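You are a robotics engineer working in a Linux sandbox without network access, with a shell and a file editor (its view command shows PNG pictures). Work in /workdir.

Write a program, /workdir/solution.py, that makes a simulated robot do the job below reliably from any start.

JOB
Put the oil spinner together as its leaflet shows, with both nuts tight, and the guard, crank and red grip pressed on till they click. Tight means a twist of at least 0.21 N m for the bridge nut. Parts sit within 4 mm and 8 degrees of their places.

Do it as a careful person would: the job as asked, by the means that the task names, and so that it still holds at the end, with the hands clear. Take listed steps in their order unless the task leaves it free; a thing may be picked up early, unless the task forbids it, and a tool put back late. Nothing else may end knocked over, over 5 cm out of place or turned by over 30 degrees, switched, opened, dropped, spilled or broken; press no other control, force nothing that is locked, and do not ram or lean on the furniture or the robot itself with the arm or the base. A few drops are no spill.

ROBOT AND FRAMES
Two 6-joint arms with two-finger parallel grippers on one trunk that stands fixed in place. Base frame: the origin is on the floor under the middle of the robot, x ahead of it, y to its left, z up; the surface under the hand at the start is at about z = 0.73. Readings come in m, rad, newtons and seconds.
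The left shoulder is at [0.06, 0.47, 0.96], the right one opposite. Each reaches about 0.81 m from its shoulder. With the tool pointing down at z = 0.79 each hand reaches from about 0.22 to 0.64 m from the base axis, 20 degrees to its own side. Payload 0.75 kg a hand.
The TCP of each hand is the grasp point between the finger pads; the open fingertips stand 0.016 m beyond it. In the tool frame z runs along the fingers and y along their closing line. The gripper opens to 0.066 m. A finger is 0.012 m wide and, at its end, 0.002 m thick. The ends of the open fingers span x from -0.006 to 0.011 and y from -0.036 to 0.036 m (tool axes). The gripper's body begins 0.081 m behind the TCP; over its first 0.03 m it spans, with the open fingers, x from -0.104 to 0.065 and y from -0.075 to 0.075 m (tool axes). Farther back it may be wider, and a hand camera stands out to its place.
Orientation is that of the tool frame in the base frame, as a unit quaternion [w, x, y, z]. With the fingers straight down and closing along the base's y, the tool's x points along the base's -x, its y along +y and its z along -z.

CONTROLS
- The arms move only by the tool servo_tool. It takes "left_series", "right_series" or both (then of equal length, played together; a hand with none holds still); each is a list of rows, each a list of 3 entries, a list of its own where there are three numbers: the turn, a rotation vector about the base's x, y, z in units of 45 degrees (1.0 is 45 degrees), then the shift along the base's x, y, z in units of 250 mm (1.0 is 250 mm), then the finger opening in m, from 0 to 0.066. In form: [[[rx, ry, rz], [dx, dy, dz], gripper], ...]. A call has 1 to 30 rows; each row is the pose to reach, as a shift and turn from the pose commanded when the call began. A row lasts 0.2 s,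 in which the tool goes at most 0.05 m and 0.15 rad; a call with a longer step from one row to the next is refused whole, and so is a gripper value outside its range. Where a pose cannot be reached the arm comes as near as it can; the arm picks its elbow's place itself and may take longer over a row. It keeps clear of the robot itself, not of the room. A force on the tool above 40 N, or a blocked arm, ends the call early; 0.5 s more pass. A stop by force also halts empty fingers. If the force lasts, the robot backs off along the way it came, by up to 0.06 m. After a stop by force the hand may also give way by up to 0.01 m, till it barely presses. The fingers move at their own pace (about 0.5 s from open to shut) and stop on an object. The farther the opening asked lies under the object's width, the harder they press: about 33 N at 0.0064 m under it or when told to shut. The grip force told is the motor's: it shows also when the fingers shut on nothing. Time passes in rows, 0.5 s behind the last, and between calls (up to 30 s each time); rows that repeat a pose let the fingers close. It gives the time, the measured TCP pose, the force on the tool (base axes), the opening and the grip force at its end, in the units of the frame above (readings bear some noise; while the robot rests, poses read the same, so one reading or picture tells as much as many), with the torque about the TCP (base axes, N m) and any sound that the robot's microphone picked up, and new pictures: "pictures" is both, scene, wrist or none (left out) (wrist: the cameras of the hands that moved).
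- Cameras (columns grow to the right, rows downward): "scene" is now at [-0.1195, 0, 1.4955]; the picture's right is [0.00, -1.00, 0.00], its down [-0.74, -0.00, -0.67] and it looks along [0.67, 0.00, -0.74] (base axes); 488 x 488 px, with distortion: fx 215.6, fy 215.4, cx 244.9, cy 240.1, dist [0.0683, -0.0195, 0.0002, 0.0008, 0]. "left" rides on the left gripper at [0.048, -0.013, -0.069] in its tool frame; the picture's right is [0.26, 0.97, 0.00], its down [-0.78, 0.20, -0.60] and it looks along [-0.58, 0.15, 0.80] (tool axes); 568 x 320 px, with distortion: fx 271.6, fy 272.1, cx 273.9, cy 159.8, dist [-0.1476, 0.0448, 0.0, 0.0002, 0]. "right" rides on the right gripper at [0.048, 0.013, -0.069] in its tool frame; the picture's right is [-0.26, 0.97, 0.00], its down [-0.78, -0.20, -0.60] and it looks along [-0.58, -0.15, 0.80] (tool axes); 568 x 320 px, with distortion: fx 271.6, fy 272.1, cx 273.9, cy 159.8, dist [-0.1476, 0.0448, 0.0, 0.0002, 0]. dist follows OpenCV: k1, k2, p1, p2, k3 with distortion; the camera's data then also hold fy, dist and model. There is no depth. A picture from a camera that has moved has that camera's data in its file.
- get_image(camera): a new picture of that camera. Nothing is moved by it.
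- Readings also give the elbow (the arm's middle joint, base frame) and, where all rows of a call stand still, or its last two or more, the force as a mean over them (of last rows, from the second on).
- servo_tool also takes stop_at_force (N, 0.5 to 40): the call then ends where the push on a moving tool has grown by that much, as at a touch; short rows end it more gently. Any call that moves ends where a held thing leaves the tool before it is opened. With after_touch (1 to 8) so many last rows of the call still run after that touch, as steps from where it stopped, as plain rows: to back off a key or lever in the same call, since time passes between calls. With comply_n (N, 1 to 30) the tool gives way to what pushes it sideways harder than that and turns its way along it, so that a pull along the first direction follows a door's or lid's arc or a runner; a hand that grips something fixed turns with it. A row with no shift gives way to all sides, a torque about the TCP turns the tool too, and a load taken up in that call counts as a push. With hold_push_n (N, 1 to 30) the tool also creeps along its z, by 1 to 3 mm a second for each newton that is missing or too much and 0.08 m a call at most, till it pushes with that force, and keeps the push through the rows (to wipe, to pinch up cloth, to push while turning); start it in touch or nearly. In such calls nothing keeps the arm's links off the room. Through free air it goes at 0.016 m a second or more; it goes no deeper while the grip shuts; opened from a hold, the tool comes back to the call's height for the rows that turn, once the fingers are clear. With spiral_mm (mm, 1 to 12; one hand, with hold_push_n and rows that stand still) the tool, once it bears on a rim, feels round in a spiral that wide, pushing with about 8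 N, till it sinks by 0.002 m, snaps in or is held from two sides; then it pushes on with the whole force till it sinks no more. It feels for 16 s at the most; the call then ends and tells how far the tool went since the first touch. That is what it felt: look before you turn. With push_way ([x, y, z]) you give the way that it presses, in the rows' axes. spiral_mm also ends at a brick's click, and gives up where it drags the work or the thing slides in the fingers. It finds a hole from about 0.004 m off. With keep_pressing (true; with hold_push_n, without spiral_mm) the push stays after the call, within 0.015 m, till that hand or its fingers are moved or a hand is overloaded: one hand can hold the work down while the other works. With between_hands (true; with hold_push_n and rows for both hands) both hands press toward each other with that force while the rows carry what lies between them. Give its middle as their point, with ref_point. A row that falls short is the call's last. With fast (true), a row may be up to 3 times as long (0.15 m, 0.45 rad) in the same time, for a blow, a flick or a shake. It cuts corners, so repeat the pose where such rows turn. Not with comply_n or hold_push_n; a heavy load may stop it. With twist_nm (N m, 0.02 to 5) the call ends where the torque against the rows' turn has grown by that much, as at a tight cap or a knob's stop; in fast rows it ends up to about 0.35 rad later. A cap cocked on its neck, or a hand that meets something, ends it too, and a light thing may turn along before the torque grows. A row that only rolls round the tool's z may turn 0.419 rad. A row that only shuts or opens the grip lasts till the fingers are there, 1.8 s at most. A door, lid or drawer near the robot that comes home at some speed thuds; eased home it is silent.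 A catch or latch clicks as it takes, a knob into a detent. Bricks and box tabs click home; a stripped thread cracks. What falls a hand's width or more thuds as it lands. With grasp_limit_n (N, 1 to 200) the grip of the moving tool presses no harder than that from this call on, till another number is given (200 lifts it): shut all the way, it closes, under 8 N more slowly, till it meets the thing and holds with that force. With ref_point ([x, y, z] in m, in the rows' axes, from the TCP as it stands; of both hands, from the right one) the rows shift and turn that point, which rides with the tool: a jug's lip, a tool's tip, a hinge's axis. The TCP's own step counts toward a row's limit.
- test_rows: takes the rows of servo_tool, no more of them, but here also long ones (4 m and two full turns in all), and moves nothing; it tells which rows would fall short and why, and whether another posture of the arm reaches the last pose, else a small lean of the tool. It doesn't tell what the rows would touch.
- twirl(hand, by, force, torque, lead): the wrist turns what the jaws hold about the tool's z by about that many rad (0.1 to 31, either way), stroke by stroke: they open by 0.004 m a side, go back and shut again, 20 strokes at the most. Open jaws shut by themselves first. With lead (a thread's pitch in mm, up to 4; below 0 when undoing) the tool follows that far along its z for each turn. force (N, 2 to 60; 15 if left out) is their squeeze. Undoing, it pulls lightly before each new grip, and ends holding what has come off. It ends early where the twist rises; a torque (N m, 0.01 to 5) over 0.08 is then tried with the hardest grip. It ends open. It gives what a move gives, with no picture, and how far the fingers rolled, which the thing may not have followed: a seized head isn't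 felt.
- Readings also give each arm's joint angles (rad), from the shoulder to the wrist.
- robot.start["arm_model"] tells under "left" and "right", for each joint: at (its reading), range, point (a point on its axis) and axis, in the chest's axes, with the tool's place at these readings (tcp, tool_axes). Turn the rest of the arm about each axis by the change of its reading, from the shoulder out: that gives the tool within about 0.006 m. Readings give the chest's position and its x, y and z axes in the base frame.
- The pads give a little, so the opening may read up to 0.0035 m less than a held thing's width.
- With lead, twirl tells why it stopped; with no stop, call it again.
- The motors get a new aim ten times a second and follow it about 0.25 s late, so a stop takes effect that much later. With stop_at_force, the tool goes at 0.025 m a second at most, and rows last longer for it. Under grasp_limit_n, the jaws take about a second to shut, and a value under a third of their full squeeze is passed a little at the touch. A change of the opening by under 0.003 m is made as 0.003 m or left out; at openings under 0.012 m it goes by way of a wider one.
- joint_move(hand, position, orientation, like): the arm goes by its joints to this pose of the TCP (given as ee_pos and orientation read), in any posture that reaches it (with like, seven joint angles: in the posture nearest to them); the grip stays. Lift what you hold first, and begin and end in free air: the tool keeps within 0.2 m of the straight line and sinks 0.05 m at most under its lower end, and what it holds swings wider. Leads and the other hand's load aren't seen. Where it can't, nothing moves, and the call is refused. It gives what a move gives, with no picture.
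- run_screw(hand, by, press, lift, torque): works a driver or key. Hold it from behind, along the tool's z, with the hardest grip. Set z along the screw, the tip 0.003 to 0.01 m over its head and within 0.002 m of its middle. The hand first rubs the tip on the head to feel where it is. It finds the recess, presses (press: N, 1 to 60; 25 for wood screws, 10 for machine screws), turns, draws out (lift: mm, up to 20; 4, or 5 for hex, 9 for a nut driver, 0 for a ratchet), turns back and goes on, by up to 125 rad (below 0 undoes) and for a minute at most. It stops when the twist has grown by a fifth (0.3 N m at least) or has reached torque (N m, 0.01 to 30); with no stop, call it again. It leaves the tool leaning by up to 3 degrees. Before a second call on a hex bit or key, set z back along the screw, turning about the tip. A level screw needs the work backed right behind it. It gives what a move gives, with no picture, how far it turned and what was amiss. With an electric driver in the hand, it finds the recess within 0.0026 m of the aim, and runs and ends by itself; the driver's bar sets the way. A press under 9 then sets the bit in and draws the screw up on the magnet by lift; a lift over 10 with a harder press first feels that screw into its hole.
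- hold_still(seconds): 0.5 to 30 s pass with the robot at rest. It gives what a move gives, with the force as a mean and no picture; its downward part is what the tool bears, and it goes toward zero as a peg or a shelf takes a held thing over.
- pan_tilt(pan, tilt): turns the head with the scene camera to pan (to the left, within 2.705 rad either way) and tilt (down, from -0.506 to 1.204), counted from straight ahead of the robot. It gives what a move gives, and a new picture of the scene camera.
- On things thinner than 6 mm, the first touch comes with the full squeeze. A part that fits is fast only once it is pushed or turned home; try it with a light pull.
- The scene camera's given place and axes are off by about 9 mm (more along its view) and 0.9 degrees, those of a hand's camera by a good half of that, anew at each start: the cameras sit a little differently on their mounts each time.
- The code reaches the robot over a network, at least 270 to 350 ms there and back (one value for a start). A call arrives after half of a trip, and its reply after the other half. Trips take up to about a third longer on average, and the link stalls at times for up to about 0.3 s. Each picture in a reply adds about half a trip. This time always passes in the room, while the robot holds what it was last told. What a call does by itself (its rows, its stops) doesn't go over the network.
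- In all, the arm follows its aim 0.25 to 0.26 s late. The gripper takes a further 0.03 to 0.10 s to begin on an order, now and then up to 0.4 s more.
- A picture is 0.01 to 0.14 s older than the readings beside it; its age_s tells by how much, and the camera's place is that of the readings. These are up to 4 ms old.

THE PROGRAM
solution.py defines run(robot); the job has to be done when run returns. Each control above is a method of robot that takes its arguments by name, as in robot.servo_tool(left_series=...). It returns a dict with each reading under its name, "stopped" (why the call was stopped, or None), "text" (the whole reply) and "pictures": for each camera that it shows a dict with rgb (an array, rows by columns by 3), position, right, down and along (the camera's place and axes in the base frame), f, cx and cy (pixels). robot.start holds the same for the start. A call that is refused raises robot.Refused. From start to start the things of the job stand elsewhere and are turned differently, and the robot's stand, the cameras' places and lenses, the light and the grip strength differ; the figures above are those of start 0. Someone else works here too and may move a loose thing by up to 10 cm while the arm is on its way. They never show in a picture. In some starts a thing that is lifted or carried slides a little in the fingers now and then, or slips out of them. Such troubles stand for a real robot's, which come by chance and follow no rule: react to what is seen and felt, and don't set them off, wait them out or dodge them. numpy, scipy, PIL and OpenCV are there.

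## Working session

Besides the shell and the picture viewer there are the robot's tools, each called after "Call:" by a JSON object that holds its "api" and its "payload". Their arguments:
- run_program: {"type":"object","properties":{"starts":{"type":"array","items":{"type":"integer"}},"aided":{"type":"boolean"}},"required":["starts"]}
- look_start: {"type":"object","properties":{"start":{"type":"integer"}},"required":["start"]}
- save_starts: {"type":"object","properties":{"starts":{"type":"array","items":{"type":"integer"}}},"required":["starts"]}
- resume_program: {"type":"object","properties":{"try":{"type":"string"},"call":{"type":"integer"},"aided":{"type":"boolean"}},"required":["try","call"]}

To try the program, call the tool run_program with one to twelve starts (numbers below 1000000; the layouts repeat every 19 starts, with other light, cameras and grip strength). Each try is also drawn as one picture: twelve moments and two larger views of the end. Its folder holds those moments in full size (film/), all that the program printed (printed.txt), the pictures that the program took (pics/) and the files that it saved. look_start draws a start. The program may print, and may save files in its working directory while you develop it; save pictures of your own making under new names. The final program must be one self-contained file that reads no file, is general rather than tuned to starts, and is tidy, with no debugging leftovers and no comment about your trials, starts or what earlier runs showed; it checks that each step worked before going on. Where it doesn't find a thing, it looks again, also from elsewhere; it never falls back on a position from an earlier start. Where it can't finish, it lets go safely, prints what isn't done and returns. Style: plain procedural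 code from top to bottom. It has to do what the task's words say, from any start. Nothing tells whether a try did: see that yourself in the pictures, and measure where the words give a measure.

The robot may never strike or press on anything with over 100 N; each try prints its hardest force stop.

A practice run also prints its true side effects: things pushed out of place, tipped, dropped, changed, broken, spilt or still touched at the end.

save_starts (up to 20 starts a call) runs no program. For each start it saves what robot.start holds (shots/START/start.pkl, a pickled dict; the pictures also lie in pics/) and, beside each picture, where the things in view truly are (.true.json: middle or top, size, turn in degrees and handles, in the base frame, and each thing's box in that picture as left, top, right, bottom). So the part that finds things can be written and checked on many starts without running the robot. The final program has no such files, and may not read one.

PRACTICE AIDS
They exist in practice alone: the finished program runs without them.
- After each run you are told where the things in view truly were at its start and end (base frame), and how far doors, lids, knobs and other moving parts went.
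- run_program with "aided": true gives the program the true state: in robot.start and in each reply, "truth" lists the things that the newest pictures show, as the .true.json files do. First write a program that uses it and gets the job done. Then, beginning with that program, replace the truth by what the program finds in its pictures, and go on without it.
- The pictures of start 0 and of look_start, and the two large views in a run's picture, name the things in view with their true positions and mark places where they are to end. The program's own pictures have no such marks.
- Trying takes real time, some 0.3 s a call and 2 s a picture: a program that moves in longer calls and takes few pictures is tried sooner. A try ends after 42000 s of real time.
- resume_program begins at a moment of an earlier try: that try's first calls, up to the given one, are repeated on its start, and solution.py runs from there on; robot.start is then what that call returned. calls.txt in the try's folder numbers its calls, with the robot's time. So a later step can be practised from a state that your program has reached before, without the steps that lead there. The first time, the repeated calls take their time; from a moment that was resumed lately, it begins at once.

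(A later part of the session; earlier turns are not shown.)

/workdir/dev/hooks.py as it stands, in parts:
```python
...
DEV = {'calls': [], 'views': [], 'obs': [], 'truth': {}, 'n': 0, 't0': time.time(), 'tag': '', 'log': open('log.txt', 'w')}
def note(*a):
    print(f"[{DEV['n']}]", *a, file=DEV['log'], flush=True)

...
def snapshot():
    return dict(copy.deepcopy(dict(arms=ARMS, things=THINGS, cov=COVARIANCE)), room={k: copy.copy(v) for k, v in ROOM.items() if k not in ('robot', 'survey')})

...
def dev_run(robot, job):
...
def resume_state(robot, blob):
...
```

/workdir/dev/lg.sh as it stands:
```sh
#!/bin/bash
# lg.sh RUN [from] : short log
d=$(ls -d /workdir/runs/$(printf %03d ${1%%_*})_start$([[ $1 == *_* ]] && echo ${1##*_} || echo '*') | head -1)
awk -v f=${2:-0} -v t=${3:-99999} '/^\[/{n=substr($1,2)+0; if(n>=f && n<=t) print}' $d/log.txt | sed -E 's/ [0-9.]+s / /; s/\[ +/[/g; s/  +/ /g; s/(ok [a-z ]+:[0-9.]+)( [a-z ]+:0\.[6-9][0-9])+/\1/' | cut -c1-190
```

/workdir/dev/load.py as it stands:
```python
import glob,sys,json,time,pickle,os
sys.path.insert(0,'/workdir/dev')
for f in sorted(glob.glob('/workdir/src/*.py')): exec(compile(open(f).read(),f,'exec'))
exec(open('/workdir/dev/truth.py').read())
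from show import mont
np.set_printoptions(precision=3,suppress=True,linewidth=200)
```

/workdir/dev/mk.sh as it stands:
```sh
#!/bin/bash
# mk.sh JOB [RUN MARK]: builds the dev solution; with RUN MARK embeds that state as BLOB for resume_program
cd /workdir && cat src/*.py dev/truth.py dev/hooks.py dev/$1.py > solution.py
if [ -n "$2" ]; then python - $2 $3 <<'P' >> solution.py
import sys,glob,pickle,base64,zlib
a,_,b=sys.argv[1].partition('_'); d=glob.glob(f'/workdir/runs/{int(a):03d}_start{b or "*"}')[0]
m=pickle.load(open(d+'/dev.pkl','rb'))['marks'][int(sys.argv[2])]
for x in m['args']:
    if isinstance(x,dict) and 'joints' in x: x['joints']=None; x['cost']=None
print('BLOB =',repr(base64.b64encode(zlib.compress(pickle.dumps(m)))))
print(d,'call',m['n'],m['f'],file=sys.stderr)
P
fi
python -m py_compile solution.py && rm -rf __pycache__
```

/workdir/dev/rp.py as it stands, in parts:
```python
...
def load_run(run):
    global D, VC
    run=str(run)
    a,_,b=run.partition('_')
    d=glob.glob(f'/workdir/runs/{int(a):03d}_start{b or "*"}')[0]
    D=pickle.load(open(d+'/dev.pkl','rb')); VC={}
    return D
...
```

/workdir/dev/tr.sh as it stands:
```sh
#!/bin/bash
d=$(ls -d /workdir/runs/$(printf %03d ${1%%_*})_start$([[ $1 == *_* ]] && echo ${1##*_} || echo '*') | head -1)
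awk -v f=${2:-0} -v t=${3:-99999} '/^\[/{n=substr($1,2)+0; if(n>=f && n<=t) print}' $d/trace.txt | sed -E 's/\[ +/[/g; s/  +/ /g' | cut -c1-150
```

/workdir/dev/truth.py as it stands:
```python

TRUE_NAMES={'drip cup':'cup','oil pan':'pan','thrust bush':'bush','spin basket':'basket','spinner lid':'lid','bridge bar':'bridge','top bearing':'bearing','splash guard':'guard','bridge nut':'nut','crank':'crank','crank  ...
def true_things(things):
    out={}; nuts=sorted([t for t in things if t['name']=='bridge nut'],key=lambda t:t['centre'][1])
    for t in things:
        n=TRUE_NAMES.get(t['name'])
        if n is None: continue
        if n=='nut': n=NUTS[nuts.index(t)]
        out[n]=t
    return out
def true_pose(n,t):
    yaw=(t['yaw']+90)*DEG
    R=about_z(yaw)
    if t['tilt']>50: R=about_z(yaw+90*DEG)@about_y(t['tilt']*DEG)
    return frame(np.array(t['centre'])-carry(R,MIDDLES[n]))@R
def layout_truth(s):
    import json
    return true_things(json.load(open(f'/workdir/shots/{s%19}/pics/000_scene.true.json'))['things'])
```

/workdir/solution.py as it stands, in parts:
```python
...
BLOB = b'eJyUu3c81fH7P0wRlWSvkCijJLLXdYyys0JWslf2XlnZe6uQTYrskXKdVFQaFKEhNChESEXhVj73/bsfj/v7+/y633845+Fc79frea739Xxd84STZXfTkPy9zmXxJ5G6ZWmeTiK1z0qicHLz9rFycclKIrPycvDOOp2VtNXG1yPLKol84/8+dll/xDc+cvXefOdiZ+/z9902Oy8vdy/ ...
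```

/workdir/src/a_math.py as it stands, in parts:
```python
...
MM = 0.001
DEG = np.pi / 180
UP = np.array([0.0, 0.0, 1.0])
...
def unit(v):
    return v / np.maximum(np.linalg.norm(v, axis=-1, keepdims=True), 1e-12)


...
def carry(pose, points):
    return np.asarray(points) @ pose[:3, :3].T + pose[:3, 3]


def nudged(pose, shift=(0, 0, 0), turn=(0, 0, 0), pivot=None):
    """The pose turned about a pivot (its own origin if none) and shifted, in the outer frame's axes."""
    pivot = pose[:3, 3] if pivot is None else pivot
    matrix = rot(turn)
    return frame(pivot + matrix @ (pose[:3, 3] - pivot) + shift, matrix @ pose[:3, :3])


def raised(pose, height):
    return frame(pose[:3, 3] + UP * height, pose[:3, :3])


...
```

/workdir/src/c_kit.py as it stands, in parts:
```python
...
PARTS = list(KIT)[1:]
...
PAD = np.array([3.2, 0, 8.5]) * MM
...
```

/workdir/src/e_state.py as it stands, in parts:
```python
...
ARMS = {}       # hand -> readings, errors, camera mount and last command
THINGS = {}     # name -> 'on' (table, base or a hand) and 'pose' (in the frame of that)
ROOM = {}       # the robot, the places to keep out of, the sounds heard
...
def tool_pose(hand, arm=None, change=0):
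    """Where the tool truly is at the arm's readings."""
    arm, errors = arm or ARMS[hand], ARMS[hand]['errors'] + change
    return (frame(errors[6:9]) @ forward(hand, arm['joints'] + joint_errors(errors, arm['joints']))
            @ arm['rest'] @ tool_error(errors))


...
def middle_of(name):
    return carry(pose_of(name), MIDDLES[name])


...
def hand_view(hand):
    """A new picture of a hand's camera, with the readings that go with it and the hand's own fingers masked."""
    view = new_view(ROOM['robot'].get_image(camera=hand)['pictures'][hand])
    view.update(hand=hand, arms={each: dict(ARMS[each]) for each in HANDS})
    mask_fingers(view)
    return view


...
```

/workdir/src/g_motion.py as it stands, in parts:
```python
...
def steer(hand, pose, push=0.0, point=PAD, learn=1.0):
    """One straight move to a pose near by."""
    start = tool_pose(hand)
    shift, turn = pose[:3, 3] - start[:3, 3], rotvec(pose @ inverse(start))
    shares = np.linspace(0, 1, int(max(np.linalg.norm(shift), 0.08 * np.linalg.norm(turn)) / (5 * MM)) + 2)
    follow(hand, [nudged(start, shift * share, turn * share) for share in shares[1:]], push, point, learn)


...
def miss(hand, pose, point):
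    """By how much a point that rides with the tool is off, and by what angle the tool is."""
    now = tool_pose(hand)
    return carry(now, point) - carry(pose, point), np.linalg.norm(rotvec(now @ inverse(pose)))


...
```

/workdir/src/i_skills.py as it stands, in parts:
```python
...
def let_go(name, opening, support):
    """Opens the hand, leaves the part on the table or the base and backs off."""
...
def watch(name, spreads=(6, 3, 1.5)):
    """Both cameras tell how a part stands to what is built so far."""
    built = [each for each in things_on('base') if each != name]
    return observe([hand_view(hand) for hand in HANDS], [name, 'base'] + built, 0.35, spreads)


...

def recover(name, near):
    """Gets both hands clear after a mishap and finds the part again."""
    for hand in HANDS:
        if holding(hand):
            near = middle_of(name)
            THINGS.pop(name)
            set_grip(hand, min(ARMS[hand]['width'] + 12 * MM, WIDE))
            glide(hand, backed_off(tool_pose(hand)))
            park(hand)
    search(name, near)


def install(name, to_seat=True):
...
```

```bash
cd /workdir; dev/lg.sh 19 | grep -v "mark.*\(take\|bring\|install\)" ; dev/tr.sh 19 | sed -n '/slide_on pan/,/install bush/p;/slide_on guard/,$p'
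```

```text
[93] resumed; joints differ by [array([0., 0., 0., 0., 0., 0.]), array([0., 0., 0., 0., 0., 0.])]
[93] PLAN grip right spot | cost 3.5 grasp (29, 14) slant 50 at [528.3 -342.3 747.7] | cost 0.5 grasp (29, 11) slant 35 at [340.0 -140.0 738.0] 2.1s
[95] obs0 r ok grip:0.83 x2=0 grip@table [513.5 -350. 749.1] tilt 85.4 | err [-3.5 -6. 0.1] T83 Y116
[98] obs1 r ok grip:0.63 x2=3 grip@table [513.7 -349.9 748.5] tilt 84.9 | err [-3.3 -5.9 -0.5] T83 Y116
[102] obs2 r ok grip:0.62 x2=1 grip@table [513.7 -349.9 748.6] tilt 84.7 | err [-3.3 -5.9 -0.4] T83 Y116
[108] obs3 r ok grip:0.65 x2=0 grip@right [514.2 -348.9 779. ] tilt 84.4 | err [-2.8 -5.9 0. ] T83 Y119
[108] mark2 >> put_down grip
[111] obs4 r ok grip:0.73 x2=0 grip@right [338.5 -140.4 775.7] tilt 0.1 | err [-2.5 -4.4 -1.3] T1 Y-152
[114] mark3 >> let_go grip
[119] obs5 r ok grip:0.79 x2=0 grip@table [338.4 -139.8 754.5] tilt 0.0 | err [-2.6 -3.8 0.5] T0 Y-152
[119] PLAN cup left seat | cost 0.0 grasp (37, 35) slant 5 at [439.2 444.3 738.2] | cost 0.1 grasp (37, 35) slant 5 at [336.5 15.7 750.0] 0.1s
[124] obs6 l ok cup:0.87 x2=0 cup@table [439.3 444.4 751.7] tilt 0.1 | err [5.3 -2.6 0.7] T0 Y-156
[126] obs7 l ok cup:0.88 x2=0 cup@table [439.2 444.4 751.7] tilt 0.1 | err [5.2 -2.6 0.7] T0 Y-156
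[130] obs8 l ok cup:0.88 x2=2 cup@table [439.1 444.6 751.7] tilt 0.1 | err [5.1 -2.4 0.7] T0 Y-156
[135] obs9 l ok cup:0.87 x2=0 cup@left [438.6 445.8 781.9] tilt 0.5 | err [4.6 -3.2 0.9] T0 Y-156
[140] obs10 lr ok cup:0.93 x2=3 cup@left [336.3 15.9 818.4] tilt 0.1 | err [-0.7 -4.1 -0.6] T0 Y-156
[140] mark7 >> slide_on cup
[144] obs11 lr ok cup:0.93 x2=2 cup@left [337. 15.1 806.6] tilt 0.2 | err [-1. -3.9 -0.4] T0 Y-157
[156] obs12 lr ok cup:0.93 x2=3 cup@left [337. 15.3 771.2] tilt 0.2 | err [-1. -3.7 -0.8] T0 Y-156
[160] << slide_on -0.4
[162] obs13 lr ok cup:0.90 x2=2 cup@left [335.7 16.4 763. ] tilt 0.2 | err [-0.3 -3.6 -1. ] T0 Y-157
[162] mark8 >> let_go cup
[168] obs14 lr ok cup:0.94 x2=1 cup@base [335.7 16.2 762.9] tilt 0.3 | err [-0.3 -3.8 -0.1] T0 Y-157
[168] PLAN pan left seat | cost 0.3 grasp (14, 32) slant 10 at [274.3 232.1 737.9] | cost 0.1 grasp (14, 32) slant 10 at [432.3 15.7 782.0] 0.0s
[173] obs15 l ok pan:0.75 x2=1 pan@table [275.7 245.6 751.9] tilt 0.1 yaw -90.6 | err [2.7 -2.4 -0.1] T0 Y-90
[175] obs16 l ok pan:0.84 x2=3 pan@table [275.7 245.6 751.8] tilt 0.2 yaw -90.6 | err [2.7 -2.4 -0.2] T0 Y-90
[179] obs17 l ok pan:0.80 x2=2 pan@table [275.7 245.6 751.7] tilt 0.2 yaw -90.6 | err [2.7 -2.4 -0.3] T0 Y-90
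[183] ODD {'stopped': 'stopped in row 6 (left hand): the held thing left the tool; the commanded pose is now the measured one', 'stopped in row 6 (left hand)': 'the held thing left
[183] mark11 >> recover pan
[193] obs18 spot pan [260. 234.] [268. 414.] [408. 282.] [308. 130.]
[197] obs19 recognise 0.83 pan@table [275. 245.2 752. ] tilt 0.0 yaw -89.6 | err [2. -2.8 0. ] T0 Y-89
[197] obs20 l ok pan:0.83 x2=0 pan@table [275. 245.4 751.9] tilt 0.1 yaw -89.8 | err [2. -2.6 -0.1] T0 Y-89
[197] obs21 l ok pan:0.82 x2=0 pan@table [275. 245.4 752. ] tilt 0.1 yaw -89.7 | err [2. -2.6 -0. ] T0 Y-89
[197] PLAN pan left seat | cost 0.3 grasp (14, 32) slant 10 at [275.0 232.4 737.9] | cost 0.1 grasp (14, 32) slant 10 at [432.4 15.8 782.0] 0.0s
[199] obs22 l ok pan:0.78 x2=1 pan@table [275.5 246. 751.9] tilt 0.2 yaw -90.2 | err [2.5 -2. -0.1] T0 Y-89
[201] obs23 l ok pan:0.85 x2=1 pan@table [275.7 246. 751.9] tilt 0.2 yaw -90.2 | err [2.7 -2. -0.1] T0 Y-89
[205] obs24 l ok pan:0.81 x2=1 pan@table [275.7 246. 751.8] tilt 0.2 yaw -90.2 | err [2.7 -2. -0.2] T0 Y-89
[210] obs25 l ok pan:0.82 x2=0 pan@left [276.6 245.4 781.2] tilt 0.4 yaw -90.3 | err [2.6 -2.6 -0.8] T0 Y-89
[216] obs26 lr ok pan:0.88 x2=4 pan@left [418.4 16.1 874.8] tilt 0.6 yaw 1.2 | err [-1.6 -3.9 -0.2] T1 Y2
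[216] mark14 >> slide_on pan
[220] obs27 lr ok pan:0.88 x2=1 pan@left [418.5 15.6 869.8] tilt 0.2 yaw -0.6 | err [-1.5 -4.4 -0.2] T0 Y0
[237] obs28 lr ok pan:0.87 x2=3 pan@left [418.8 15.9 815. ] tilt 0.2 yaw -0.2 | err [-1.2 -4.1 -1. ] T0 Y1
[242] << slide_on -0.1
[244] obs29 lr ok pan:0.86 x2=2 pan@left [418.7 16.3 796. ] tilt 0.0 yaw -0.1 | err [-1.3 -3.7 -1. ] T0 Y1
[244] mark15 >> let_go pan
[250] obs30 lr ok pan:0.84 x2=2 pan@base [418.5 16.1 795.5] tilt 0.3 yaw 0.5 | err [-1.5 -3.9 -0.5] T0 Y1
[250] PLAN bush left seat | cost 0.5 grasp (38, 24) slant 10 at [324.8 443.6 738.0] | cost 0.1 grasp (38, 31) slant 10 at [432.0 15.8 796.3] 0.1s
[256] obs31 l ok bush:0.85 x2=0 bush@table [324.7 443.4 745.1] tilt 0.1 | err [4.7 -2.6 0.1] T0 Y-93
[258] obs32 l ok bush:0.87 x2=0 bush@table [324.8 443.6 745.1] tilt 0.1 | err [4.8 -2.4 0.1] T0 Y-93
[262] obs33 l ok bush:0.82 x2=0 bush@table [324.8 443.6 745.1] tilt 0.1 | err [4.8 -2.4 0.1] T0 Y-93
[268] obs34 l ok bush:0.72 x2=0 bush@left [328.6 443.8 776. ] tilt 1.7 | err [4.6 -2.2 0. ] T1 Y-93
[273] obs35 lr ok bush:0.82 cup:0.44 pan:0.82 x2=2 bush@left [430.9 16.6 871.3] tilt 0.1 | err [-1.1 -4.4 -0.7] T1 Y-24
[273] mark19 >> slide_on bush
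[277] obs36 lr ok bush:0.84 cup:0.42 pan:0.82 x2=2 bush@left [431.4 16.4 861.5] tilt 0.2 | err [-1.6 -4.6 -0.5] T1 Y-24
[292] << slide_on 0.1
[294] obs37 lr ok bush:0.75 cup:0.44 pan:0.85 x2=2 bush@left [432.6 15.4 803.5] tilt 0.3 | err [-0.4 -4.6 -0.5] T1 Y-24
[294] mark20 >> let_go bush
[300] obs38 lr ok bush:0.83 cup:0.42 pan:0.83 x2=1 bush@base [432. 15.9 802.5] tilt 0.7 | err [-1. -4.1 -0.5] T0 Y-24
[300] PLAN basket right seat | cost 0.5 grasp (16, 11) slant 20 at [236.8 -175.4 737.9] | cost 0.2 grasp (16, 5) slant 20 at [431.9 15.5 810.3] 0.0s
[305] obs39 r ok basket:0.76 x2=0 basket@table [236.7 -176.1 796.9] tilt 0.1 | err [-2.3 -4.1 -0.1] T0 Y-77
[307] obs40 r ok basket:0.77 x2=2 basket@table [236.8 -175.8 796.9] tilt 0.1 | err [-2.2 -3.8 -0.1] T0 Y-77
[311] obs41 r ok basket:0.74 x2=1 basket@table [236.7 -175.7 796.9] tilt 0.1 | err [-2.3 -3.7 -0.1] T0 Y-77
[316] obs42 r ok basket:0.73 x2=1 basket@right [235.6 -177.4 825.6] tilt 0.7 | err [-2.4 -3.4 -0.4] T0 Y-77
[321] obs43 lr ok basket:0.72 bush:0.48 pan:0.80 x2=4 basket@right [433.8 15.9 920.1] tilt 0.1 | err [-1.2 -5.1 0.1] T1 Y-138
[321] mark24 >> slide_on basket
[326] obs44 lr ok basket:0.72 bush:0.32 pan:0.80 x2=1 basket@right [431.6 14.9 916.1] tilt 0.3 | err [-1.4 -4.1 0.1] T1 Y-138
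[347] << slide_on -0.2
[349] obs45 lr ok basket:0.75 bush:0.00 pan:0.83 x2=2 basket@right [432. 15.7 868.9] tilt 0.4 | err [-1. -4.3 -0.1] T0 Y-139
[349] mark25 >> let_go basket
[355] obs46 lr ok basket:0.81 bush:0.00 pan:0.84 x2=1 basket@base [432.3 15.9 868.9] tilt 0.4 | err [-0.7 -4.1 -0.1] T0 Y-139
[355] PLAN guard left seat | cost 0.0 grasp (63, 32) slant 5 at [440.0 260.6 738.2] | cost 0.0 grasp (63, 27) slant 5 at [431.8 15.7 802.1] 0.0s
[360] obs47 l ok guard:0.77 x2=1 guard@table [439.9 260.8 771.3] tilt 0.4 | err [1.9 -4.2 0.3] T0 Y171
[362] obs48 l ok guard:0.74 x2=2 guard@table [439.6 260.7 771.3] tilt 0.4 | err [1.6 -4.3 0.3] T0 Y171
[366] obs49 l ok guard:0.74 x2=0 guard@table [439.7 260.7 771.3] tilt 0.5 | err [1.7 -4.3 0.3] T0 Y171
[371] obs50 l ok guard:0.78 x2=3 guard@left [437.7 260.6 801.2] tilt 0.2 | err [1.7 -4.4 0.2] T0 Y172
[375] obs51 lr ok guard:0.77 bush:0.00 pan:0.83 x2=4 guard@left [432.6 17.2 897.4] tilt 0.6 | err [-1.4 -4.8 0.4] T1 Y122
[375] mark29 >> slide_on guard
[381] obs52 lr ok guard:0.78 bush:0.00 pan:0.81 x2=1 guard@left [430.6 16.7 896.4] tilt 0.1 | err [-1.4 -4.3 0.4] T0 Y122
[399] obs53 lr ok guard:0.80 bush:0.00 pan:0.80 x2=4 guard@left [431.9 15.9 845.2] tilt 0.1 | err [-1.1 -4.1 0.2] T0 Y122
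[407] << slide_on -1.0
[409] obs54 lr ok guard:0.54 bush:0.00 pan:0.76 x2=4 guard@left [429.7 15.5 834.4] tilt 0.3 | err [-2.3 -4.5 -2.6] T2 Y122
[409] mark30 >> let_go guard
[415] obs55 lr ok guard:0.78 bush:0.00 pan:0.79 x2=5 guard@base [431.2 15.8 836. ] tilt 0.3 | err [-1.8 -4.2 -0. ] T0 Y122
[415] mark31 end
[216] >> slide_on pan
[217] l glide want [0.7 -0.4 -3.7] miss [-1.1 1.6 -5.3] 0.6d z=113.7 F [9.3 -11.9 -2.2] 
[218] l settle want [1.1 -1.6 4.3] miss [-0.3 -0.5 -0.1] 0.3d z=117.9 F [1.1 -1.7 -4.2] 
[221] l settle want [0.5 0.5 -2.3] miss [0.4 1.6 -2.3] 0.3d z=113.2 F [9.1 -11.7 -2.9] 
[222] l settle want [-0.4 -1.6 2.3] miss [0.8 0.7 -0.9] 0.1d z=114.6 F [-1.1 2.0 -4.3] 
[223] l settle want [-0.8 -0.7 0.9] miss [-0.5 -0.2 -1.0] 0.1d z=114.5 F [9.5 -12.3 -3.4] 
[224] l lower want [0.3 0.1 -3.0] miss [-0.5 0.2 -0.6] 0.2d z=110.9 F [3.7 -4.5 -1.0] 
[225] l lower want [0.5 -0.1 -4.0] miss [-0.2 -0.0 -0.4] 0.2d z=106.5 F [2.4 -4.0 -0.1] 
[226] l lower want [0.2 -0.0 -5.0] miss [0.6 -0.6 5.2] 0.6d z=106.7 F [-3.9 3.5 0.7] 
[227] l lower want [-0.1 0.3 -2.0] miss [-1.0 0.2 -2.9] 0.5d z=101.8 F [-7.1 10.1 -2.0] push 3
[228] l lower want [0.6 0.1 -3.0] miss [-0.0 -1.1 -0.3] 0.3d z=98.6 F [7.3 -9.3 -2.0] 
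[229] l lower want [0.2 0.9 -4.0] miss [0.1 0.1 -1.1] 0.3d z=93.5 F [1.6 -2.9 -0.4] 
[230] l lower want [0.0 0.0 -5.0] miss [0.0 -0.0 0.8] 0.1d z=89.3 F [-8.0 10.2 -1.7] 
[231] l lower want [0.0 0.0 -6.0] miss [-0.2 0.4 2.2] 0.2d z=85.5 F [1.0 -0.8 1.1] 
[232] l lower want [0.0 -0.0 -7.0] miss [0.6 -0.9 2.6] 0.1d z=81.1 F [-0.7 1.3 1.7] 
[233] l lower want [-0.2 0.4 -7.0] miss [0.1 -0.4 2.6] 0.2d z=76.7 F [0.0 0.0 1.3] 
[234] l lower want [-0.2 0.4 -7.0] miss [0.0 -0.1 0.1] 0.1d z=69.8 F [0.1 -1.1 0.8] 
[235] l lower want [-0.0 0.1 -7.0] miss [-0.4 -0.2 0.6] 0.2d z=63.4 F [0.0 -0.5 0.7] 
[238] l lower want [0.0 0.0 -3.0] miss [0.5 -0.3 0.4] 0.3d z=60.4 F [-2.6 1.9 0.0] 
[239] l lower want [-0.1 0.0 -4.0] miss [-0.5 0.6 -0.7] 0.3d z=55.6 F [-5.4 7.9 0.8] 
[240] l lower want [0.1 -0.2 -5.0] miss [0.2 0.5 0.8] 0.0d z=51.4 F [0.6 -2.3 0.7] 
[241] l lower want [-0.0 -0.5 -6.0] miss [-0.2 0.5 -0.3] 0.1d z=45.1 F [-3.8 5.0 0.6] 
[242] l lower want [0.1 -0.5 -1.9] miss [-0.1 0.4 0.7] 0.1d z=43.9 F [-2.5 3.1 0.5] 
[244] >> let_go pan
[245] l EASE moved [0.0 -0.1 0.3] open 21.9 F [-3.6 4.7 -2.9] T [-10. -17. -5.] lag [0 -2 2 0 -1 0]
[246] l SET_GRIP moved [-0.4 0.3 0.6] open 32.0 F [-3.3 4.5 -1.5] T [-13. -17. -5.] lag [0 -2 4 0 -7 0]
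[247] l glide want [-1.4 1.2 20.8] miss [0.1 0.1 -2.5] 0.5d z=77.8 F [5.1 -6.8 -3.5] 
[248] l glide want [-1.5 1.2 23.4] miss [0.3 0.1 -1.1] 0.1d z=100.1 F [5.4 -8.0 -2.0] 
[250] >> install bush
[375] >> slide_on guard
[376] l glide want [-1.1 -1.9 0.1] miss [0.1 1.3 -5.4] 0.5d z=121.1 F [8.3 -11.9 -1.5] 
[377] l settle want [-0.1 -1.3 4.4] miss [-0.5 0.6 -3.5] 0.4d z=122.1 F [4.1 -4.7 -2.7] 
[378] l settle want [0.5 -0.6 3.5] miss [1.7 -0.8 0.2] 0.2d z=125.8 F [4.7 -7.7 -2.0] 
[379] l settle want [-1.7 0.8 -0.2] miss [-0.7 1.2 -0.1] 0.1d z=125.4 F [1.3 -2.8 -3.3] 
[382] l settle want [0.6 -1.3 -2.4] miss [0.4 0.3 2.7] 0.3d z=125.8 F [-6.4 8.9 -2.7] 
[383] l settle want [-0.4 -0.3 -2.7] miss [0.6 0.0 2.7] 0.3d z=125.8 F [-3.1 4.6 0.2] 
[384] l settle want [-0.6 -0.0 -2.7] miss [-0.1 1.2 -1.4] 0.2d z=121.7 F [-6.0 9.6 -2.5] 
[385] l settle want [0.1 -1.2 1.4] miss [0.9 -0.5 0.4] 0.3d z=123.4 F [-6.8 8.8 -1.9] 
[386] l settle want [-0.9 0.5 -0.4] miss [0.3 0.8 -1.2] 0.1d z=121.8 F [4.7 -8.8 -0.3] 
[387] l lower want [-0.1 -0.4 -3.0] miss [0.2 0.1 -1.0] 0.3d z=117.8 F [-5.0 5.8 -1.3] 
[388] l lower want [-0.1 -0.1 -4.0] miss [0.1 0.2 -1.9] 0.2d z=111.9 F [7.0 -11.7 -1.5] 
[389] l lower want [-0.1 -0.2 -5.0] miss [1.4 -1.5 4.0] 0.5d z=110.9 F [-0.9 1.6 -0.2] 
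[390] l lower want [-1.3 1.0 -2.0] miss [0.7 -0.2 -1.3] 0.2d z=107.6 F [-3.2 5.2 -1.1] push 3
[391] l lower want [-0.7 0.2 -3.0] miss [1.2 -1.0 1.3] 0.2d z=105.9 F [2.4 -2.9 0.6] 
[392] l lower want [-1.2 0.9 -4.0] miss [-0.8 0.8 -1.8] 0.2d z=100.2 F [5.5 -8.0 -1.2] 
[393] l lower want [0.4 -0.4 -5.0] miss [0.8 0.1 0.6] 0.1d z=95.7 F [-3.2 4.3 0.4] 
[394] l lower want [-0.4 -0.2 -6.0] miss [0.7 0.0 1.8] 0.3d z=91.5 F [0.6 -1.2 2.0] 
[395] l lower want [-0.6 -0.1 -7.0] miss [1.1 -0.0 2.6] 0.4d z=87.1 F [-0.4 -1.3 3.0] 
[396] l lower want [-1.1 -0.0 -7.0] miss [0.8 0.3 1.5] 0.3d z=81.6 F [1.3 -1.3 1.7] 
[397] l lower want [-0.8 -0.2 -6.4] miss [0.8 0.8 -0.6] 0.2d z=74.6 F [-0.9 2.7 0.8] 
[400] l lower want [-0.1 -0.1 -3.0] miss [0.1 -0.1 2.1] 0.1d z=73.4 F [-0.8 2.2 0.6] 
[401] l lower want [-0.0 -0.0 -2.0] miss [-0.5 1.0 -0.4] 0.3d z=71.0 F [1.4 -2.8 0.6] push 3
[402] l lower want [0.1 -0.7 -3.0] miss [-0.1 -0.4 1.5] 0.1d z=69.4 F [3.8 -5.0 -0.1] 
[403] l lower want [0.0 -0.0 -4.0] miss [0.2 0.0 1.6] 0.3d z=67.0 F [-0.1 1.2 0.8] 
[404] l lower want [0.0 0.0 -3.7] miss [0.0 -0.4 1.5] 0.1d z=64.9 F [-6.5 9.6 0.0] 
[405] l lower want [-0.0 0.2 -1.5] miss [-0.1 -0.2 1.5] 0.1d z=64.9 F [1.0 -2.9 -0.6] 
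[406] l lower want [0.0 0.2 -1.5] miss [-0.1 -0.2 1.2] 0.2d z=64.6 F [1.6 -2.3 4.5] push 3
[407] l lower want [0.1 0.2 -1.2] miss [-1.6 -0.2 -0.2] 0.3d z=63.2 F [3.9 -7.5 11.1] push 6
[409] >> let_go guard
[410] l EASE moved [0.4 -0.2 0.7] open 3.1 F [4.3 -5.9 4.3] T [16. 5. 0.] lag [0 4 -4 2 4 -2]
[411] l SET_GRIP moved [-0.3 0.5 -1.3] open 8.0 F [4.7 -6.8 0.6] T [14. 12. 2.] lag [0 4 -9 2 9 -2]
[412] l glide want [-0.1 1.1 20.9] miss [-0.1 -1.3 -1.6] 0.2d z=139.5 F [3.3 -4.1 -3.7] 
[413] l glide want [-0.0 2.4 22.5] miss [-0.9 -1.4 -2.8] 0.3d z=159.2 F [0.6 -1.6 -3.5] 
```

```bash
cd /workdir && python - <<'E'
p='src/i_skills.py'; s=open(p).read()
s=s.replace('''def recover(name, near):''','''def press_home(name):
    """Pushes the held part down, harder step by step, till it clicks."""
    hand, heard, start = THINGS[name]['on'], ROOM['clicks'], tool_pose(THINGS[name]['on'])
    for push in range(6, 36, 4):
        if ROOM['clicks'] == heard:
            steer(hand, raised(start, miss(hand, start, PAD)[0][2] - 1.2 * MM), push, PAD, 0)
    return ROOM['clicks'] > heard


def recover(name, near):''')
open(p,'w').write(s)
E
cat > dev/j_b.py <<'E'

def job(robot):
    name, opening, _ = resume_state(robot, BLOB)
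    ok = press_home(name)
    watch(name)
    let_go(name, opening, 'base')
    watch(name)
    if ok:
        for name in PARTS[5:7]:
            install(name)
    DEV['marks'].append(dict(n=DEV['n'], f='end', args=[], state=snapshot())); note(f"mark{len(DEV['marks']) - 1} end")

def run(robot):
    dev_run(robot, job)
E
dev/mk.sh j_b 19 30
```

```text
/workdir/runs/019_start0 call 409 let_go
```

Call:
{"api": "resume_program", "payload": {"try": "019_start0", "call": 409, "aided": true}}

```text
start 0: the program ran to its end; ended at 869 s after 16 calls; force stops 0; side effects: none; picture: runs/020_start0/film.png
truly, at the start (base frame, m): drip cup middle [0.434, 0.447, 0.751], turned 114.0 degrees; oil pan middle [0.273, 0.248, 0.752], turned -180.0 degrees; thrust bush middle [0.32, 0.446, 0.745], turned 177.0 degrees; spin basket middle [0.239, -0.172, 0.797], turned -167.0 degrees; spinner lid middle [0.443, -0.195, 0.75], turned -90.0 degrees; bridge bar middle [0.238, 0.02, 0.744], turned -90.0 degrees; top bearing middle [0.497, 0.422, 0.748], turned -14.0 degrees; splash guard middle [0.438, 0.265, 0.771], turned 81.0 degrees; bridge nut middle [0.248, -0.305, 0.745], turned -90.0 degrees; bridge nut middle [0.299, -0.417, 0.742], turned -20.0 degrees; crank middle [0.317, -0.289, 0.752], turned 147.0 degrees; crank grip middle [0.517, -0.344, 0.749], turned 26.0 degrees; spinner base middle [0.409, 0.02, 0.827], turned -90.0 degrees; beige work board middle [0.358, 0.02, 0.738], turned -90.0 degrees; spinner leaflet middle [0.662, 0.054, 0.863], turned -91.0 degrees
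truly, at the end (base frame, m): drip cup middle [0.336, 0.02, 0.763], turned 113.0 degrees; oil pan middle [0.42, 0.02, 0.796], turned -89.0 degrees; spin basket middle [0.433, 0.02, 0.869], turned 131.0 degrees; spinner lid middle [0.443, -0.195, 0.75], turned -90.0 degrees; bridge bar middle [0.238, 0.02, 0.744], turned -90.0 degrees; top bearing middle [0.497, 0.422, 0.748], turned -14.0 degrees; splash guard middle [0.433, 0.02, 0.836], turned 31.0 degrees; bridge nut middle [0.248, -0.305, 0.745], turned -90.0 degrees; bridge nut middle [0.299, -0.417, 0.742], turned -21.0 degrees; crank middle [0.317, -0.289, 0.752], turned 147.0 degrees; crank grip middle [0.344, -0.134, 0.754], turned 117.0 degrees; spinner base middle [0.409, 0.02, 0.827], turned -90.0 degrees; beige work board middle [0.358, 0.02, 0.738], turned -90.0 degrees; spinner leaflet middle [0.662, 0.054, 0.863], turned -91.0 degrees; bag spout middle [0.478, -0.505, 0.763], turned -90.0 degrees
real 660s
```

```bash
cd /workdir; dev/lg.sh 20 | grep -v "mark.*\(take\|bring\)" ; dev/tr.sh 20 | sed -n '/press_home/,/let_go/p;/slide_on/,/let_go/p'; tail -3 runs/019_start0/calls.txt | cut -c1-100
```

```text
[409] resumed; joints differ by [array([0., 2., -3., -4., 5., 5.]), array([0., -1., 2., 14., -9., -16.])]
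[409] mark0 >> press_home guard
[417] << press_home False
[419] obs0 lr ok guard:0.40 basket:0.54 cup:0.86 bush:0.00 pan:0.50 x2=2 guard@left [426.9 15.4 827.5] tilt 0.3 | err [-2.1 -4.6 -11.5] T5 Y121
[419] mark1 >> let_go guard
[425] obs1 lr ok guard:0.73 bush:0.00 pan:0.79 x2=29 guard@base [431.9 16.3 834.7] tilt 0.3 | err [-1.1 -3.7 -1.3] T0 Y121
[425] mark2 end
[409] >> press_home guard
[410] l press_home want [0.0 0.0 -1.2] miss [-0.2 0.1 0.2] 0.0d z=63.0 F [2.9 -5.3 12.5] push 6
[411] l press_home want [0.2 -0.1 -1.2] miss [0.0 -0.1 1.4] 0.1d z=63.2 F [-2.1 1.9 16.4] push 10
[412] l press_home want [-0.0 0.1 -1.3] miss [0.1 -0.3 1.1] 0.0d z=63.0 F [-5.7 7.4 18.6] push 14
[413] l press_home want [-0.1 0.3 -1.2] miss [-0.8 -0.3 0.9] 0.1d z=62.7 F [4.7 -7.1 20.5] push 18
[414] l press_home want [0.8 0.3 -1.1] miss [-1.4 -0.1 0.8] 0.3d z=62.4 F [-2.4 4.2 25.3] push 22
[415] l press_home want [1.4 0.1 -1.0] miss [-1.7 -0.5 1.0] 0.2d z=62.4 F [-6.8 10.1 28.5] push 26
[416] l press_home want [1.7 0.5 -1.1] miss [-3.7 -0.9 -1.8] 0.6d z=59.4 F [-0.2 -1.2 33.2] push 30
[417] l press_home want [3.7 0.9 -0.7] miss [-3.5 -0.9 -2.3] 0.4d z=56.4 F [-1.6 0.5 34.8] push 34
[419] >> let_go guard
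413 856.8 s servo_tool
414 857.1 s get_image
415 857.6 s get_image
```

```bash
cd /workdir && python dev/rp.py 20 2 1.3 0 r0 1
```

```text
(no output)
```

View /workdir/tmp/v.png

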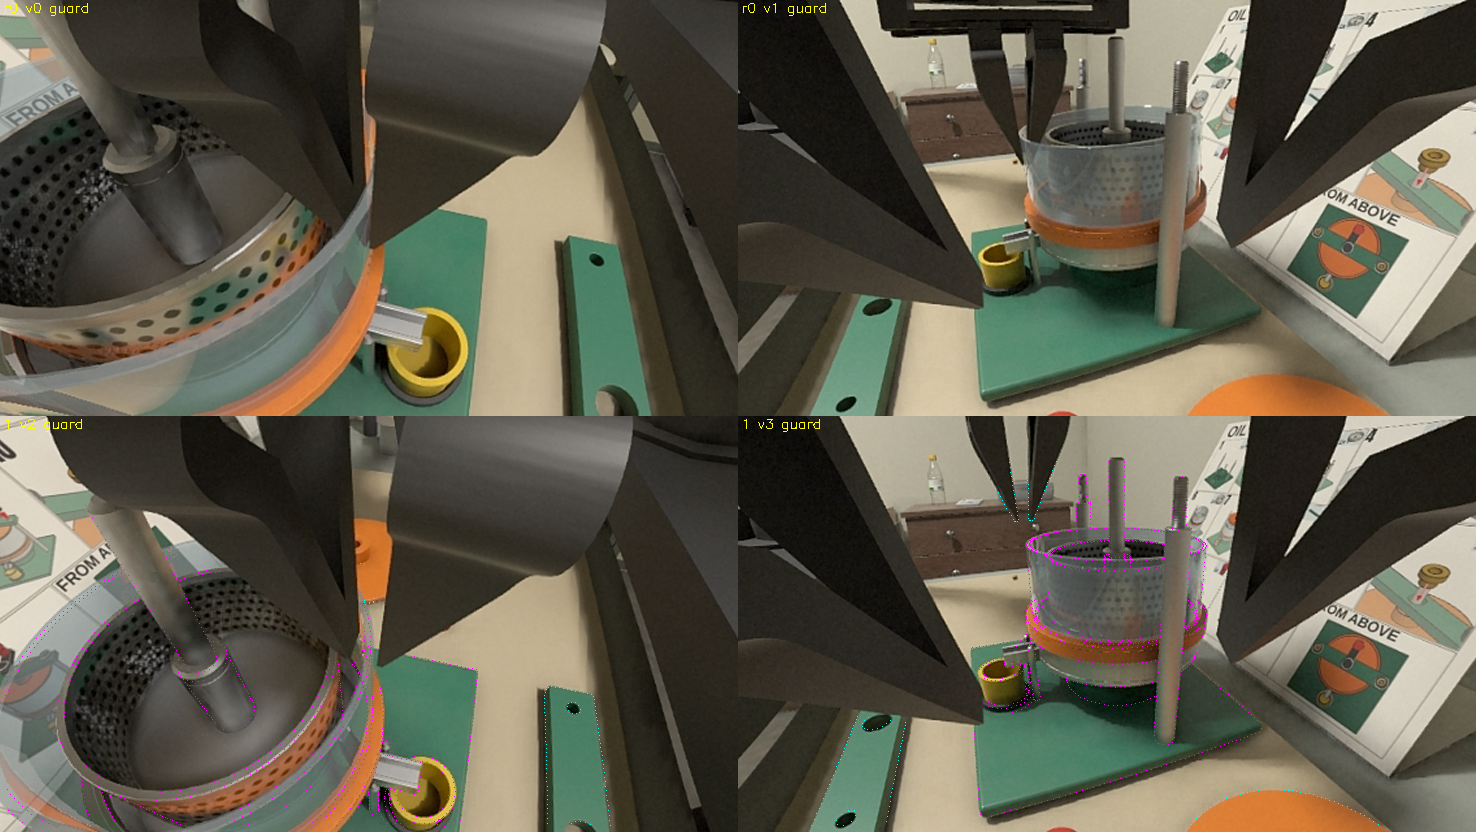

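```bash
cd /workdir && cat > /tmp/a.py <<'E'
__name__='x'
exec(open('/workdir/dev/rp.py').read())
for run in (19,20):
    load_run(run); K={}
    for c in D['calls']:
        for k,v in c['r'].items(): K.setdefault(k,[]).append(c['n'])
    print({k:(v if len(v)<4 else len(v)) for k,v in K.items() if not k.startswith('right')})
    print([m['state']['room']['clicks'] for m in D['marks']])
    for c in D['calls']:
        if c['n']>=400 and c['k']!='get_image':
            tr=c['r']['truth']; th=tr['things'] if isinstance(tr,dict) else tr
            print(c['n'],[(t['name'][-5:],t['centre'],t['tilt']) for t in th if t['name'] in('splash guard','oil pan','spinner base')], c['r'].get('left_mean force'))
print([t for t in th if t['name']=='splash guard'])
E
python /tmp/a.py; cat runs/020_start0/printed.txt | head
```

```text
{'stopped': 322, 't': 243, 'left_ee_pos': 243, 'left_orientation': 243, 'left_ft_force': 243, 'left_mean force': 49, 'left_wrist_torque': 243, 'left_opening': 243, 'left_finger_force': 243, 'left_joint angles': 243, 'left_elbow': 243, 'chest position': 243, 'chest axes': 243, 'head pan, tilt': 243, 'truth': 322, 'taken': 79, "left joints allow a turn about the tool's z of": 166, 'stopped in row 6 (left hand)': [183]}
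[0, 0, 0, 0, 0, 0, 0, 0, 0, 0, 0, 0, 0, 0, 0, 0, 0, 0, 0, 0, 0, 0, 0, 0, 0, 0, 0, 0, 0, 0, 0, 0]
400 [('l pan', [0.42, 0.02, 0.796], 0), ('guard', [0.433, 0.02, 0.845], 0), (' base', [0.408, 0.02, 0.827], 0)] None
401 [('l pan', [0.42, 0.02, 0.796], 0), ('guard', [0.433, 0.021, 0.842], 0), (' base', [0.408, 0.02, 0.827], 0)] None
402 [('l pan', [0.42, 0.02, 0.796], 0), ('guard', [0.433, 0.02, 0.841], 0), (' base', [0.408, 0.02, 0.827], 0)] None
403 [('l pan', [0.42, 0.02, 0.796], 0), ('guard', [0.433, 0.02, 0.838], 0), (' base', [0.408, 0.02, 0.827], 0)] None
404 [('l pan', [0.42, 0.02, 0.796], 0), ('guard', [0.433, 0.02, 0.836], 0), (' base', [0.409, 0.02, 0.827], 0)] None
405 [('l pan', [0.42, 0.02, 0.796], 0), ('guard', [0.433, 0.02, 0.836], 0), (' base', [0.409, 0.02, 0.827], 0)] None
406 [('l pan', [0.42, 0.02, 0.796], 0), ('guard', [0.433, 0.02, 0.836], 0), (' base', [0.409, 0.02, 0.827], 0)] None
407 [('l pan', [0.42, 0.02, 0.796], 0), ('guard', [0.432, 0.02, 0.837], 2), (' base', [0.409, 0.02, 0.827], 0)] None
410 [('l pan', [0.42, 0.02, 0.796], 0), ('guard', [0.432, 0.02, 0.837], 1), (' base', [0.409, 0.02, 0.827], 0)] None
411 [('l pan', [0.42, 0.02, 0.796], 0), ('guard', [0.433, 0.02, 0.836], 0), (' base', [0.409, 0.02, 0.827], 0)] [4.66, -6.75, 0.63]
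412 [('l pan', [0.42, 0.02, 0.796], 0), ('guard', [0.433, 0.02, 0.836], 0), (' base', [0.409, 0.02, 0.827], 0)] None
413 [('l pan', [0.42, 0.02, 0.796], 0), ('guard', [0.433, 0.02, 0.836], 0), (' base', [0.409, 0.02, 0.827], 0)] None
{'stopped': 16, 't': 12, 'left_ee_pos': 12, 'left_orientation': 12, 'left_ft_force': 12, 'left_wrist_torque': 12, 'left_opening': 12, 'left_finger_force': 12, 'left_joint angles': 12, 'left_elbow': 12, "left joints allow a turn about the tool's z of": 12, 'chest position': 12, 'chest axes': 12, 'head pan, tilt': 12, 'truth': 16, 'taken': 4, 'left_mean force': [421]}
[0, 0, 0]
410 [('l pan', [0.42, 0.02, 0.796], 0), ('guard', [0.432, 0.02, 0.837], 1), (' base', [0.408, 0.02, 0.827], 0)] None
411 [('l pan', [0.42, 0.02, 0.796], 0), ('guard', [0.432, 0.02, 0.837], 2), (' base', [0.408, 0.02, 0.827], 0)] None
412 [('l pan', [0.42, 0.02, 0.796], 0), ('guard', [0.432, 0.02, 0.837], 1), (' base', [0.408, 0.02, 0.827], 0)] None
413 [('l pan', [0.42, 0.02, 0.796], 1), ('guard', [0.432, 0.02, 0.837], 2), (' base', [0.409, 0.02, 0.827], 0)] None
414 [('l pan', [0.42, 0.02, 0.797], 1), ('guard', [0.432, 0.02, 0.837], 2), (' base', [0.409, 0.02, 0.827], 0)] None
415 [('l pan', [0.42, 0.02, 0.797], 2), ('guard', [0.431, 0.02, 0.837], 3), (' base', [0.409, 0.02, 0.827], 0)] None
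416 [('l pan', [0.419, 0.02, 0.798], 3), ('guard', [0.43, 0.02, 0.838], 4), (' base', [0.409, 0.02, 0.827], 0)] None
417 [('l pan', [0.419, 0.02, 0.798], 4), ('guard', [0.429, 0.02, 0.838], 4), (' base', [0.409, 0.02, 0.827], 0)] None
420 [('l pan', [0.42, 0.02, 0.796], 0), ('guard', [0.433, 0.02, 0.837], 1), (' base', [0.409, 0.02, 0.827], 0)] None
421 [('l pan', [0.42, 0.02, 0.796], 0), ('guard', [0.433, 0.02, 0.836], 0), (' base', [0.409, 0.02, 0.827], 0)] [2.45, -3.32, 0.93]
422 [('l pan', [0.42, 0.02, 0.796], 0), ('guard', [0.433, 0.02, 0.836], 0), (' base', [0.409, 0.02, 0.827], 0)] None
423 [('l pan', [0.42, 0.02, 0.796], 0), ('guard', [0.433, 0.02, 0.836], 0), (' base', [0.409, 0.02, 0.827], 0)] None
[{'name': 'splash guard', 'centre': [0.433, 0.02, 0.836], 'size': [0.146, 0.146, 0.066], 'yaw': 31.0, 'tilt': 0, 'foot_top_z': [0.803, 0.869]}]
real 660s
```

```bash
cd /workdir && cat >> dev/hooks.py <<'E'

def tru(*names):
    return ' '.join(f"{n}{[int(round(v * 1000)) for v in DEV['truth'][n]['centre']]}T{DEV['truth'][n]['tilt']}" for n in names if n in DEV['truth'])
def end_mark():
    DEV.setdefault('marks', []).append(dict(n=DEV['n'], f='end', args=[], state=snapshot())); note(f"mark{len(DEV['marks']) - 1} end")
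E
cat > dev/j_b.py <<'E'

def job(robot):
    name, opening, _ = resume_state(robot, BLOB)
    hand = 'left'; hand_view('right'); start = tool_pose(hand); pad = carry(start, PAD)
    inward = unit((middle_of(name) - pad) * (1, 1, 0))
    for push, tilt in ((3, 1), (3, 2), (6, 2.5), (10, 3), (14, 3), (18, 3.5), (22, 3.5), (26, 4), (30, 4)):
        pose = nudged(start, UP * (miss(hand, start, PAD)[0][2] - 1.2 * MM), np.cross(UP, inward) * tilt * DEG, pad)
        steer(hand, pose, push, PAD, 0)
        print(push, tilt, tru('guard', 'pan'), ARMS[hand]['force'], ARMS[hand]['opening'], ROOM['clicks'])
        if ROOM['clicks']: break

def run(robot):
    dev_run(robot, job)
E
dev/mk.sh j_b 19 30
```

```text
/workdir/runs/019_start0 call 409 let_go
```

Call:
{"api": "resume_program", "payload": {"try": "019_start0", "call": 409, "aided": true}}

```text
start 0: the program ran to its end; ended at 860 s after 10 calls; force stops 0; side effects: spinner guard is still touched; picture: runs/021_start0/film.png
truly, at the start (base frame, m): drip cup middle [0.434, 0.447, 0.751], turned 114.0 degrees; oil pan middle [0.273, 0.248, 0.752], turned -180.0 degrees; thrust bush middle [0.32, 0.446, 0.745], turned 177.0 degrees; spin basket middle [0.239, -0.172, 0.797], turned -167.0 degrees; spinner lid middle [0.443, -0.195, 0.75], turned -90.0 degrees; bridge bar middle [0.238, 0.02, 0.744], turned -90.0 degrees; top bearing middle [0.497, 0.422, 0.748], turned -14.0 degrees; splash guard middle [0.438, 0.265, 0.771], turned 81.0 degrees; bridge nut middle [0.248, -0.305, 0.745], turned -90.0 degrees; bridge nut middle [0.299, -0.417, 0.742], turned -20.0 degrees; crank middle [0.317, -0.289, 0.752], turned 147.0 degrees; crank grip middle [0.517, -0.344, 0.749], turned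 26.0 degrees; spinner base middle [0.409, 0.02, 0.827], turned -90.0 degrees; beige work board middle [0.358, 0.02, 0.738], turned -90.0 degrees; spinner leaflet middle [0.662, 0.054, 0.863], turned -91.0 degrees
truly, at the end (base frame, m): drip cup middle [0.336, 0.02, 0.763], turned 113.0 degrees; oil pan middle [0.419, 0.02, 0.797], turned -89.0 degrees; spin basket middle [0.433, 0.02, 0.871], turned 132.0 degrees; spinner lid middle [0.443, -0.195, 0.75], turned -90.0 degrees; bridge bar middle [0.238, 0.02, 0.744], turned -90.0 degrees; top bearing middle [0.497, 0.422, 0.748], turned -14.0 degrees; splash guard middle [0.43, 0.02, 0.838], turned 32.0 degrees; bridge nut middle [0.248, -0.305, 0.745], turned -90.0 degrees; bridge nut middle [0.299, -0.417, 0.742], turned -21.0 degrees; crank middle [0.317, -0.289, 0.752], turned 147.0 degrees; crank grip middle [0.344, -0.134, 0.754], turned 117.0 degrees; spinner base middle [0.409, 0.02, 0.827], turned -90.0 degrees; beige work board middle [0.358, 0.02, 0.738], turned -90.0 degrees; spinner leaflet middle [0.662, 0.054, 0.863], turned -91.0 degrees; bag spout middle [0.478, -0.505, 0.763], turned -90.0 degrees
3 1 guard[433, 20, 837]T1 pan[420, 20, 796]T0 [-4.8  6.4  4.9] 0.0031 0
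3 2 guard[433, 20, 836]T0 pan[420, 20, 796]T0 [-5.7  7.6  4.3] 0.0031 0
6 2.5 guard[433, 20, 836]T0 pan[420, 20, 796]T0 [-5.2  6.6  6.9] 0.0032 0
10 3 guard[433, 20, 836]T1 pan[420, 20, 796]T0 [-3.3  3.7 10.9] 0.0032 0
14 3 guard[433, 20, 836]T1 pan[420, 20, 796]T0 [-1.   3.2 16.4] 0.0032 0
18 3.5 guard[433, 20, 836]T1 pan[420, 20, 796]T0 [-3.4  3.3 20.8] 0.0034 0
22 3.5 guard[432, 20, 836]T2 pan[420, 20, 796]T1 [ 3.7 -6.2 24.6] 0.0036 0
26 4 guard[431, 20, 837]T2 pan[420, 20, 797]T2 [-6.4  9.8 27.3] 0.0037 0
30 4 guard[430, 20, 838]T4 pan[419, 20, 797]T3 [-2.6  4.  33. ] 0.0041 0
real 44s
```

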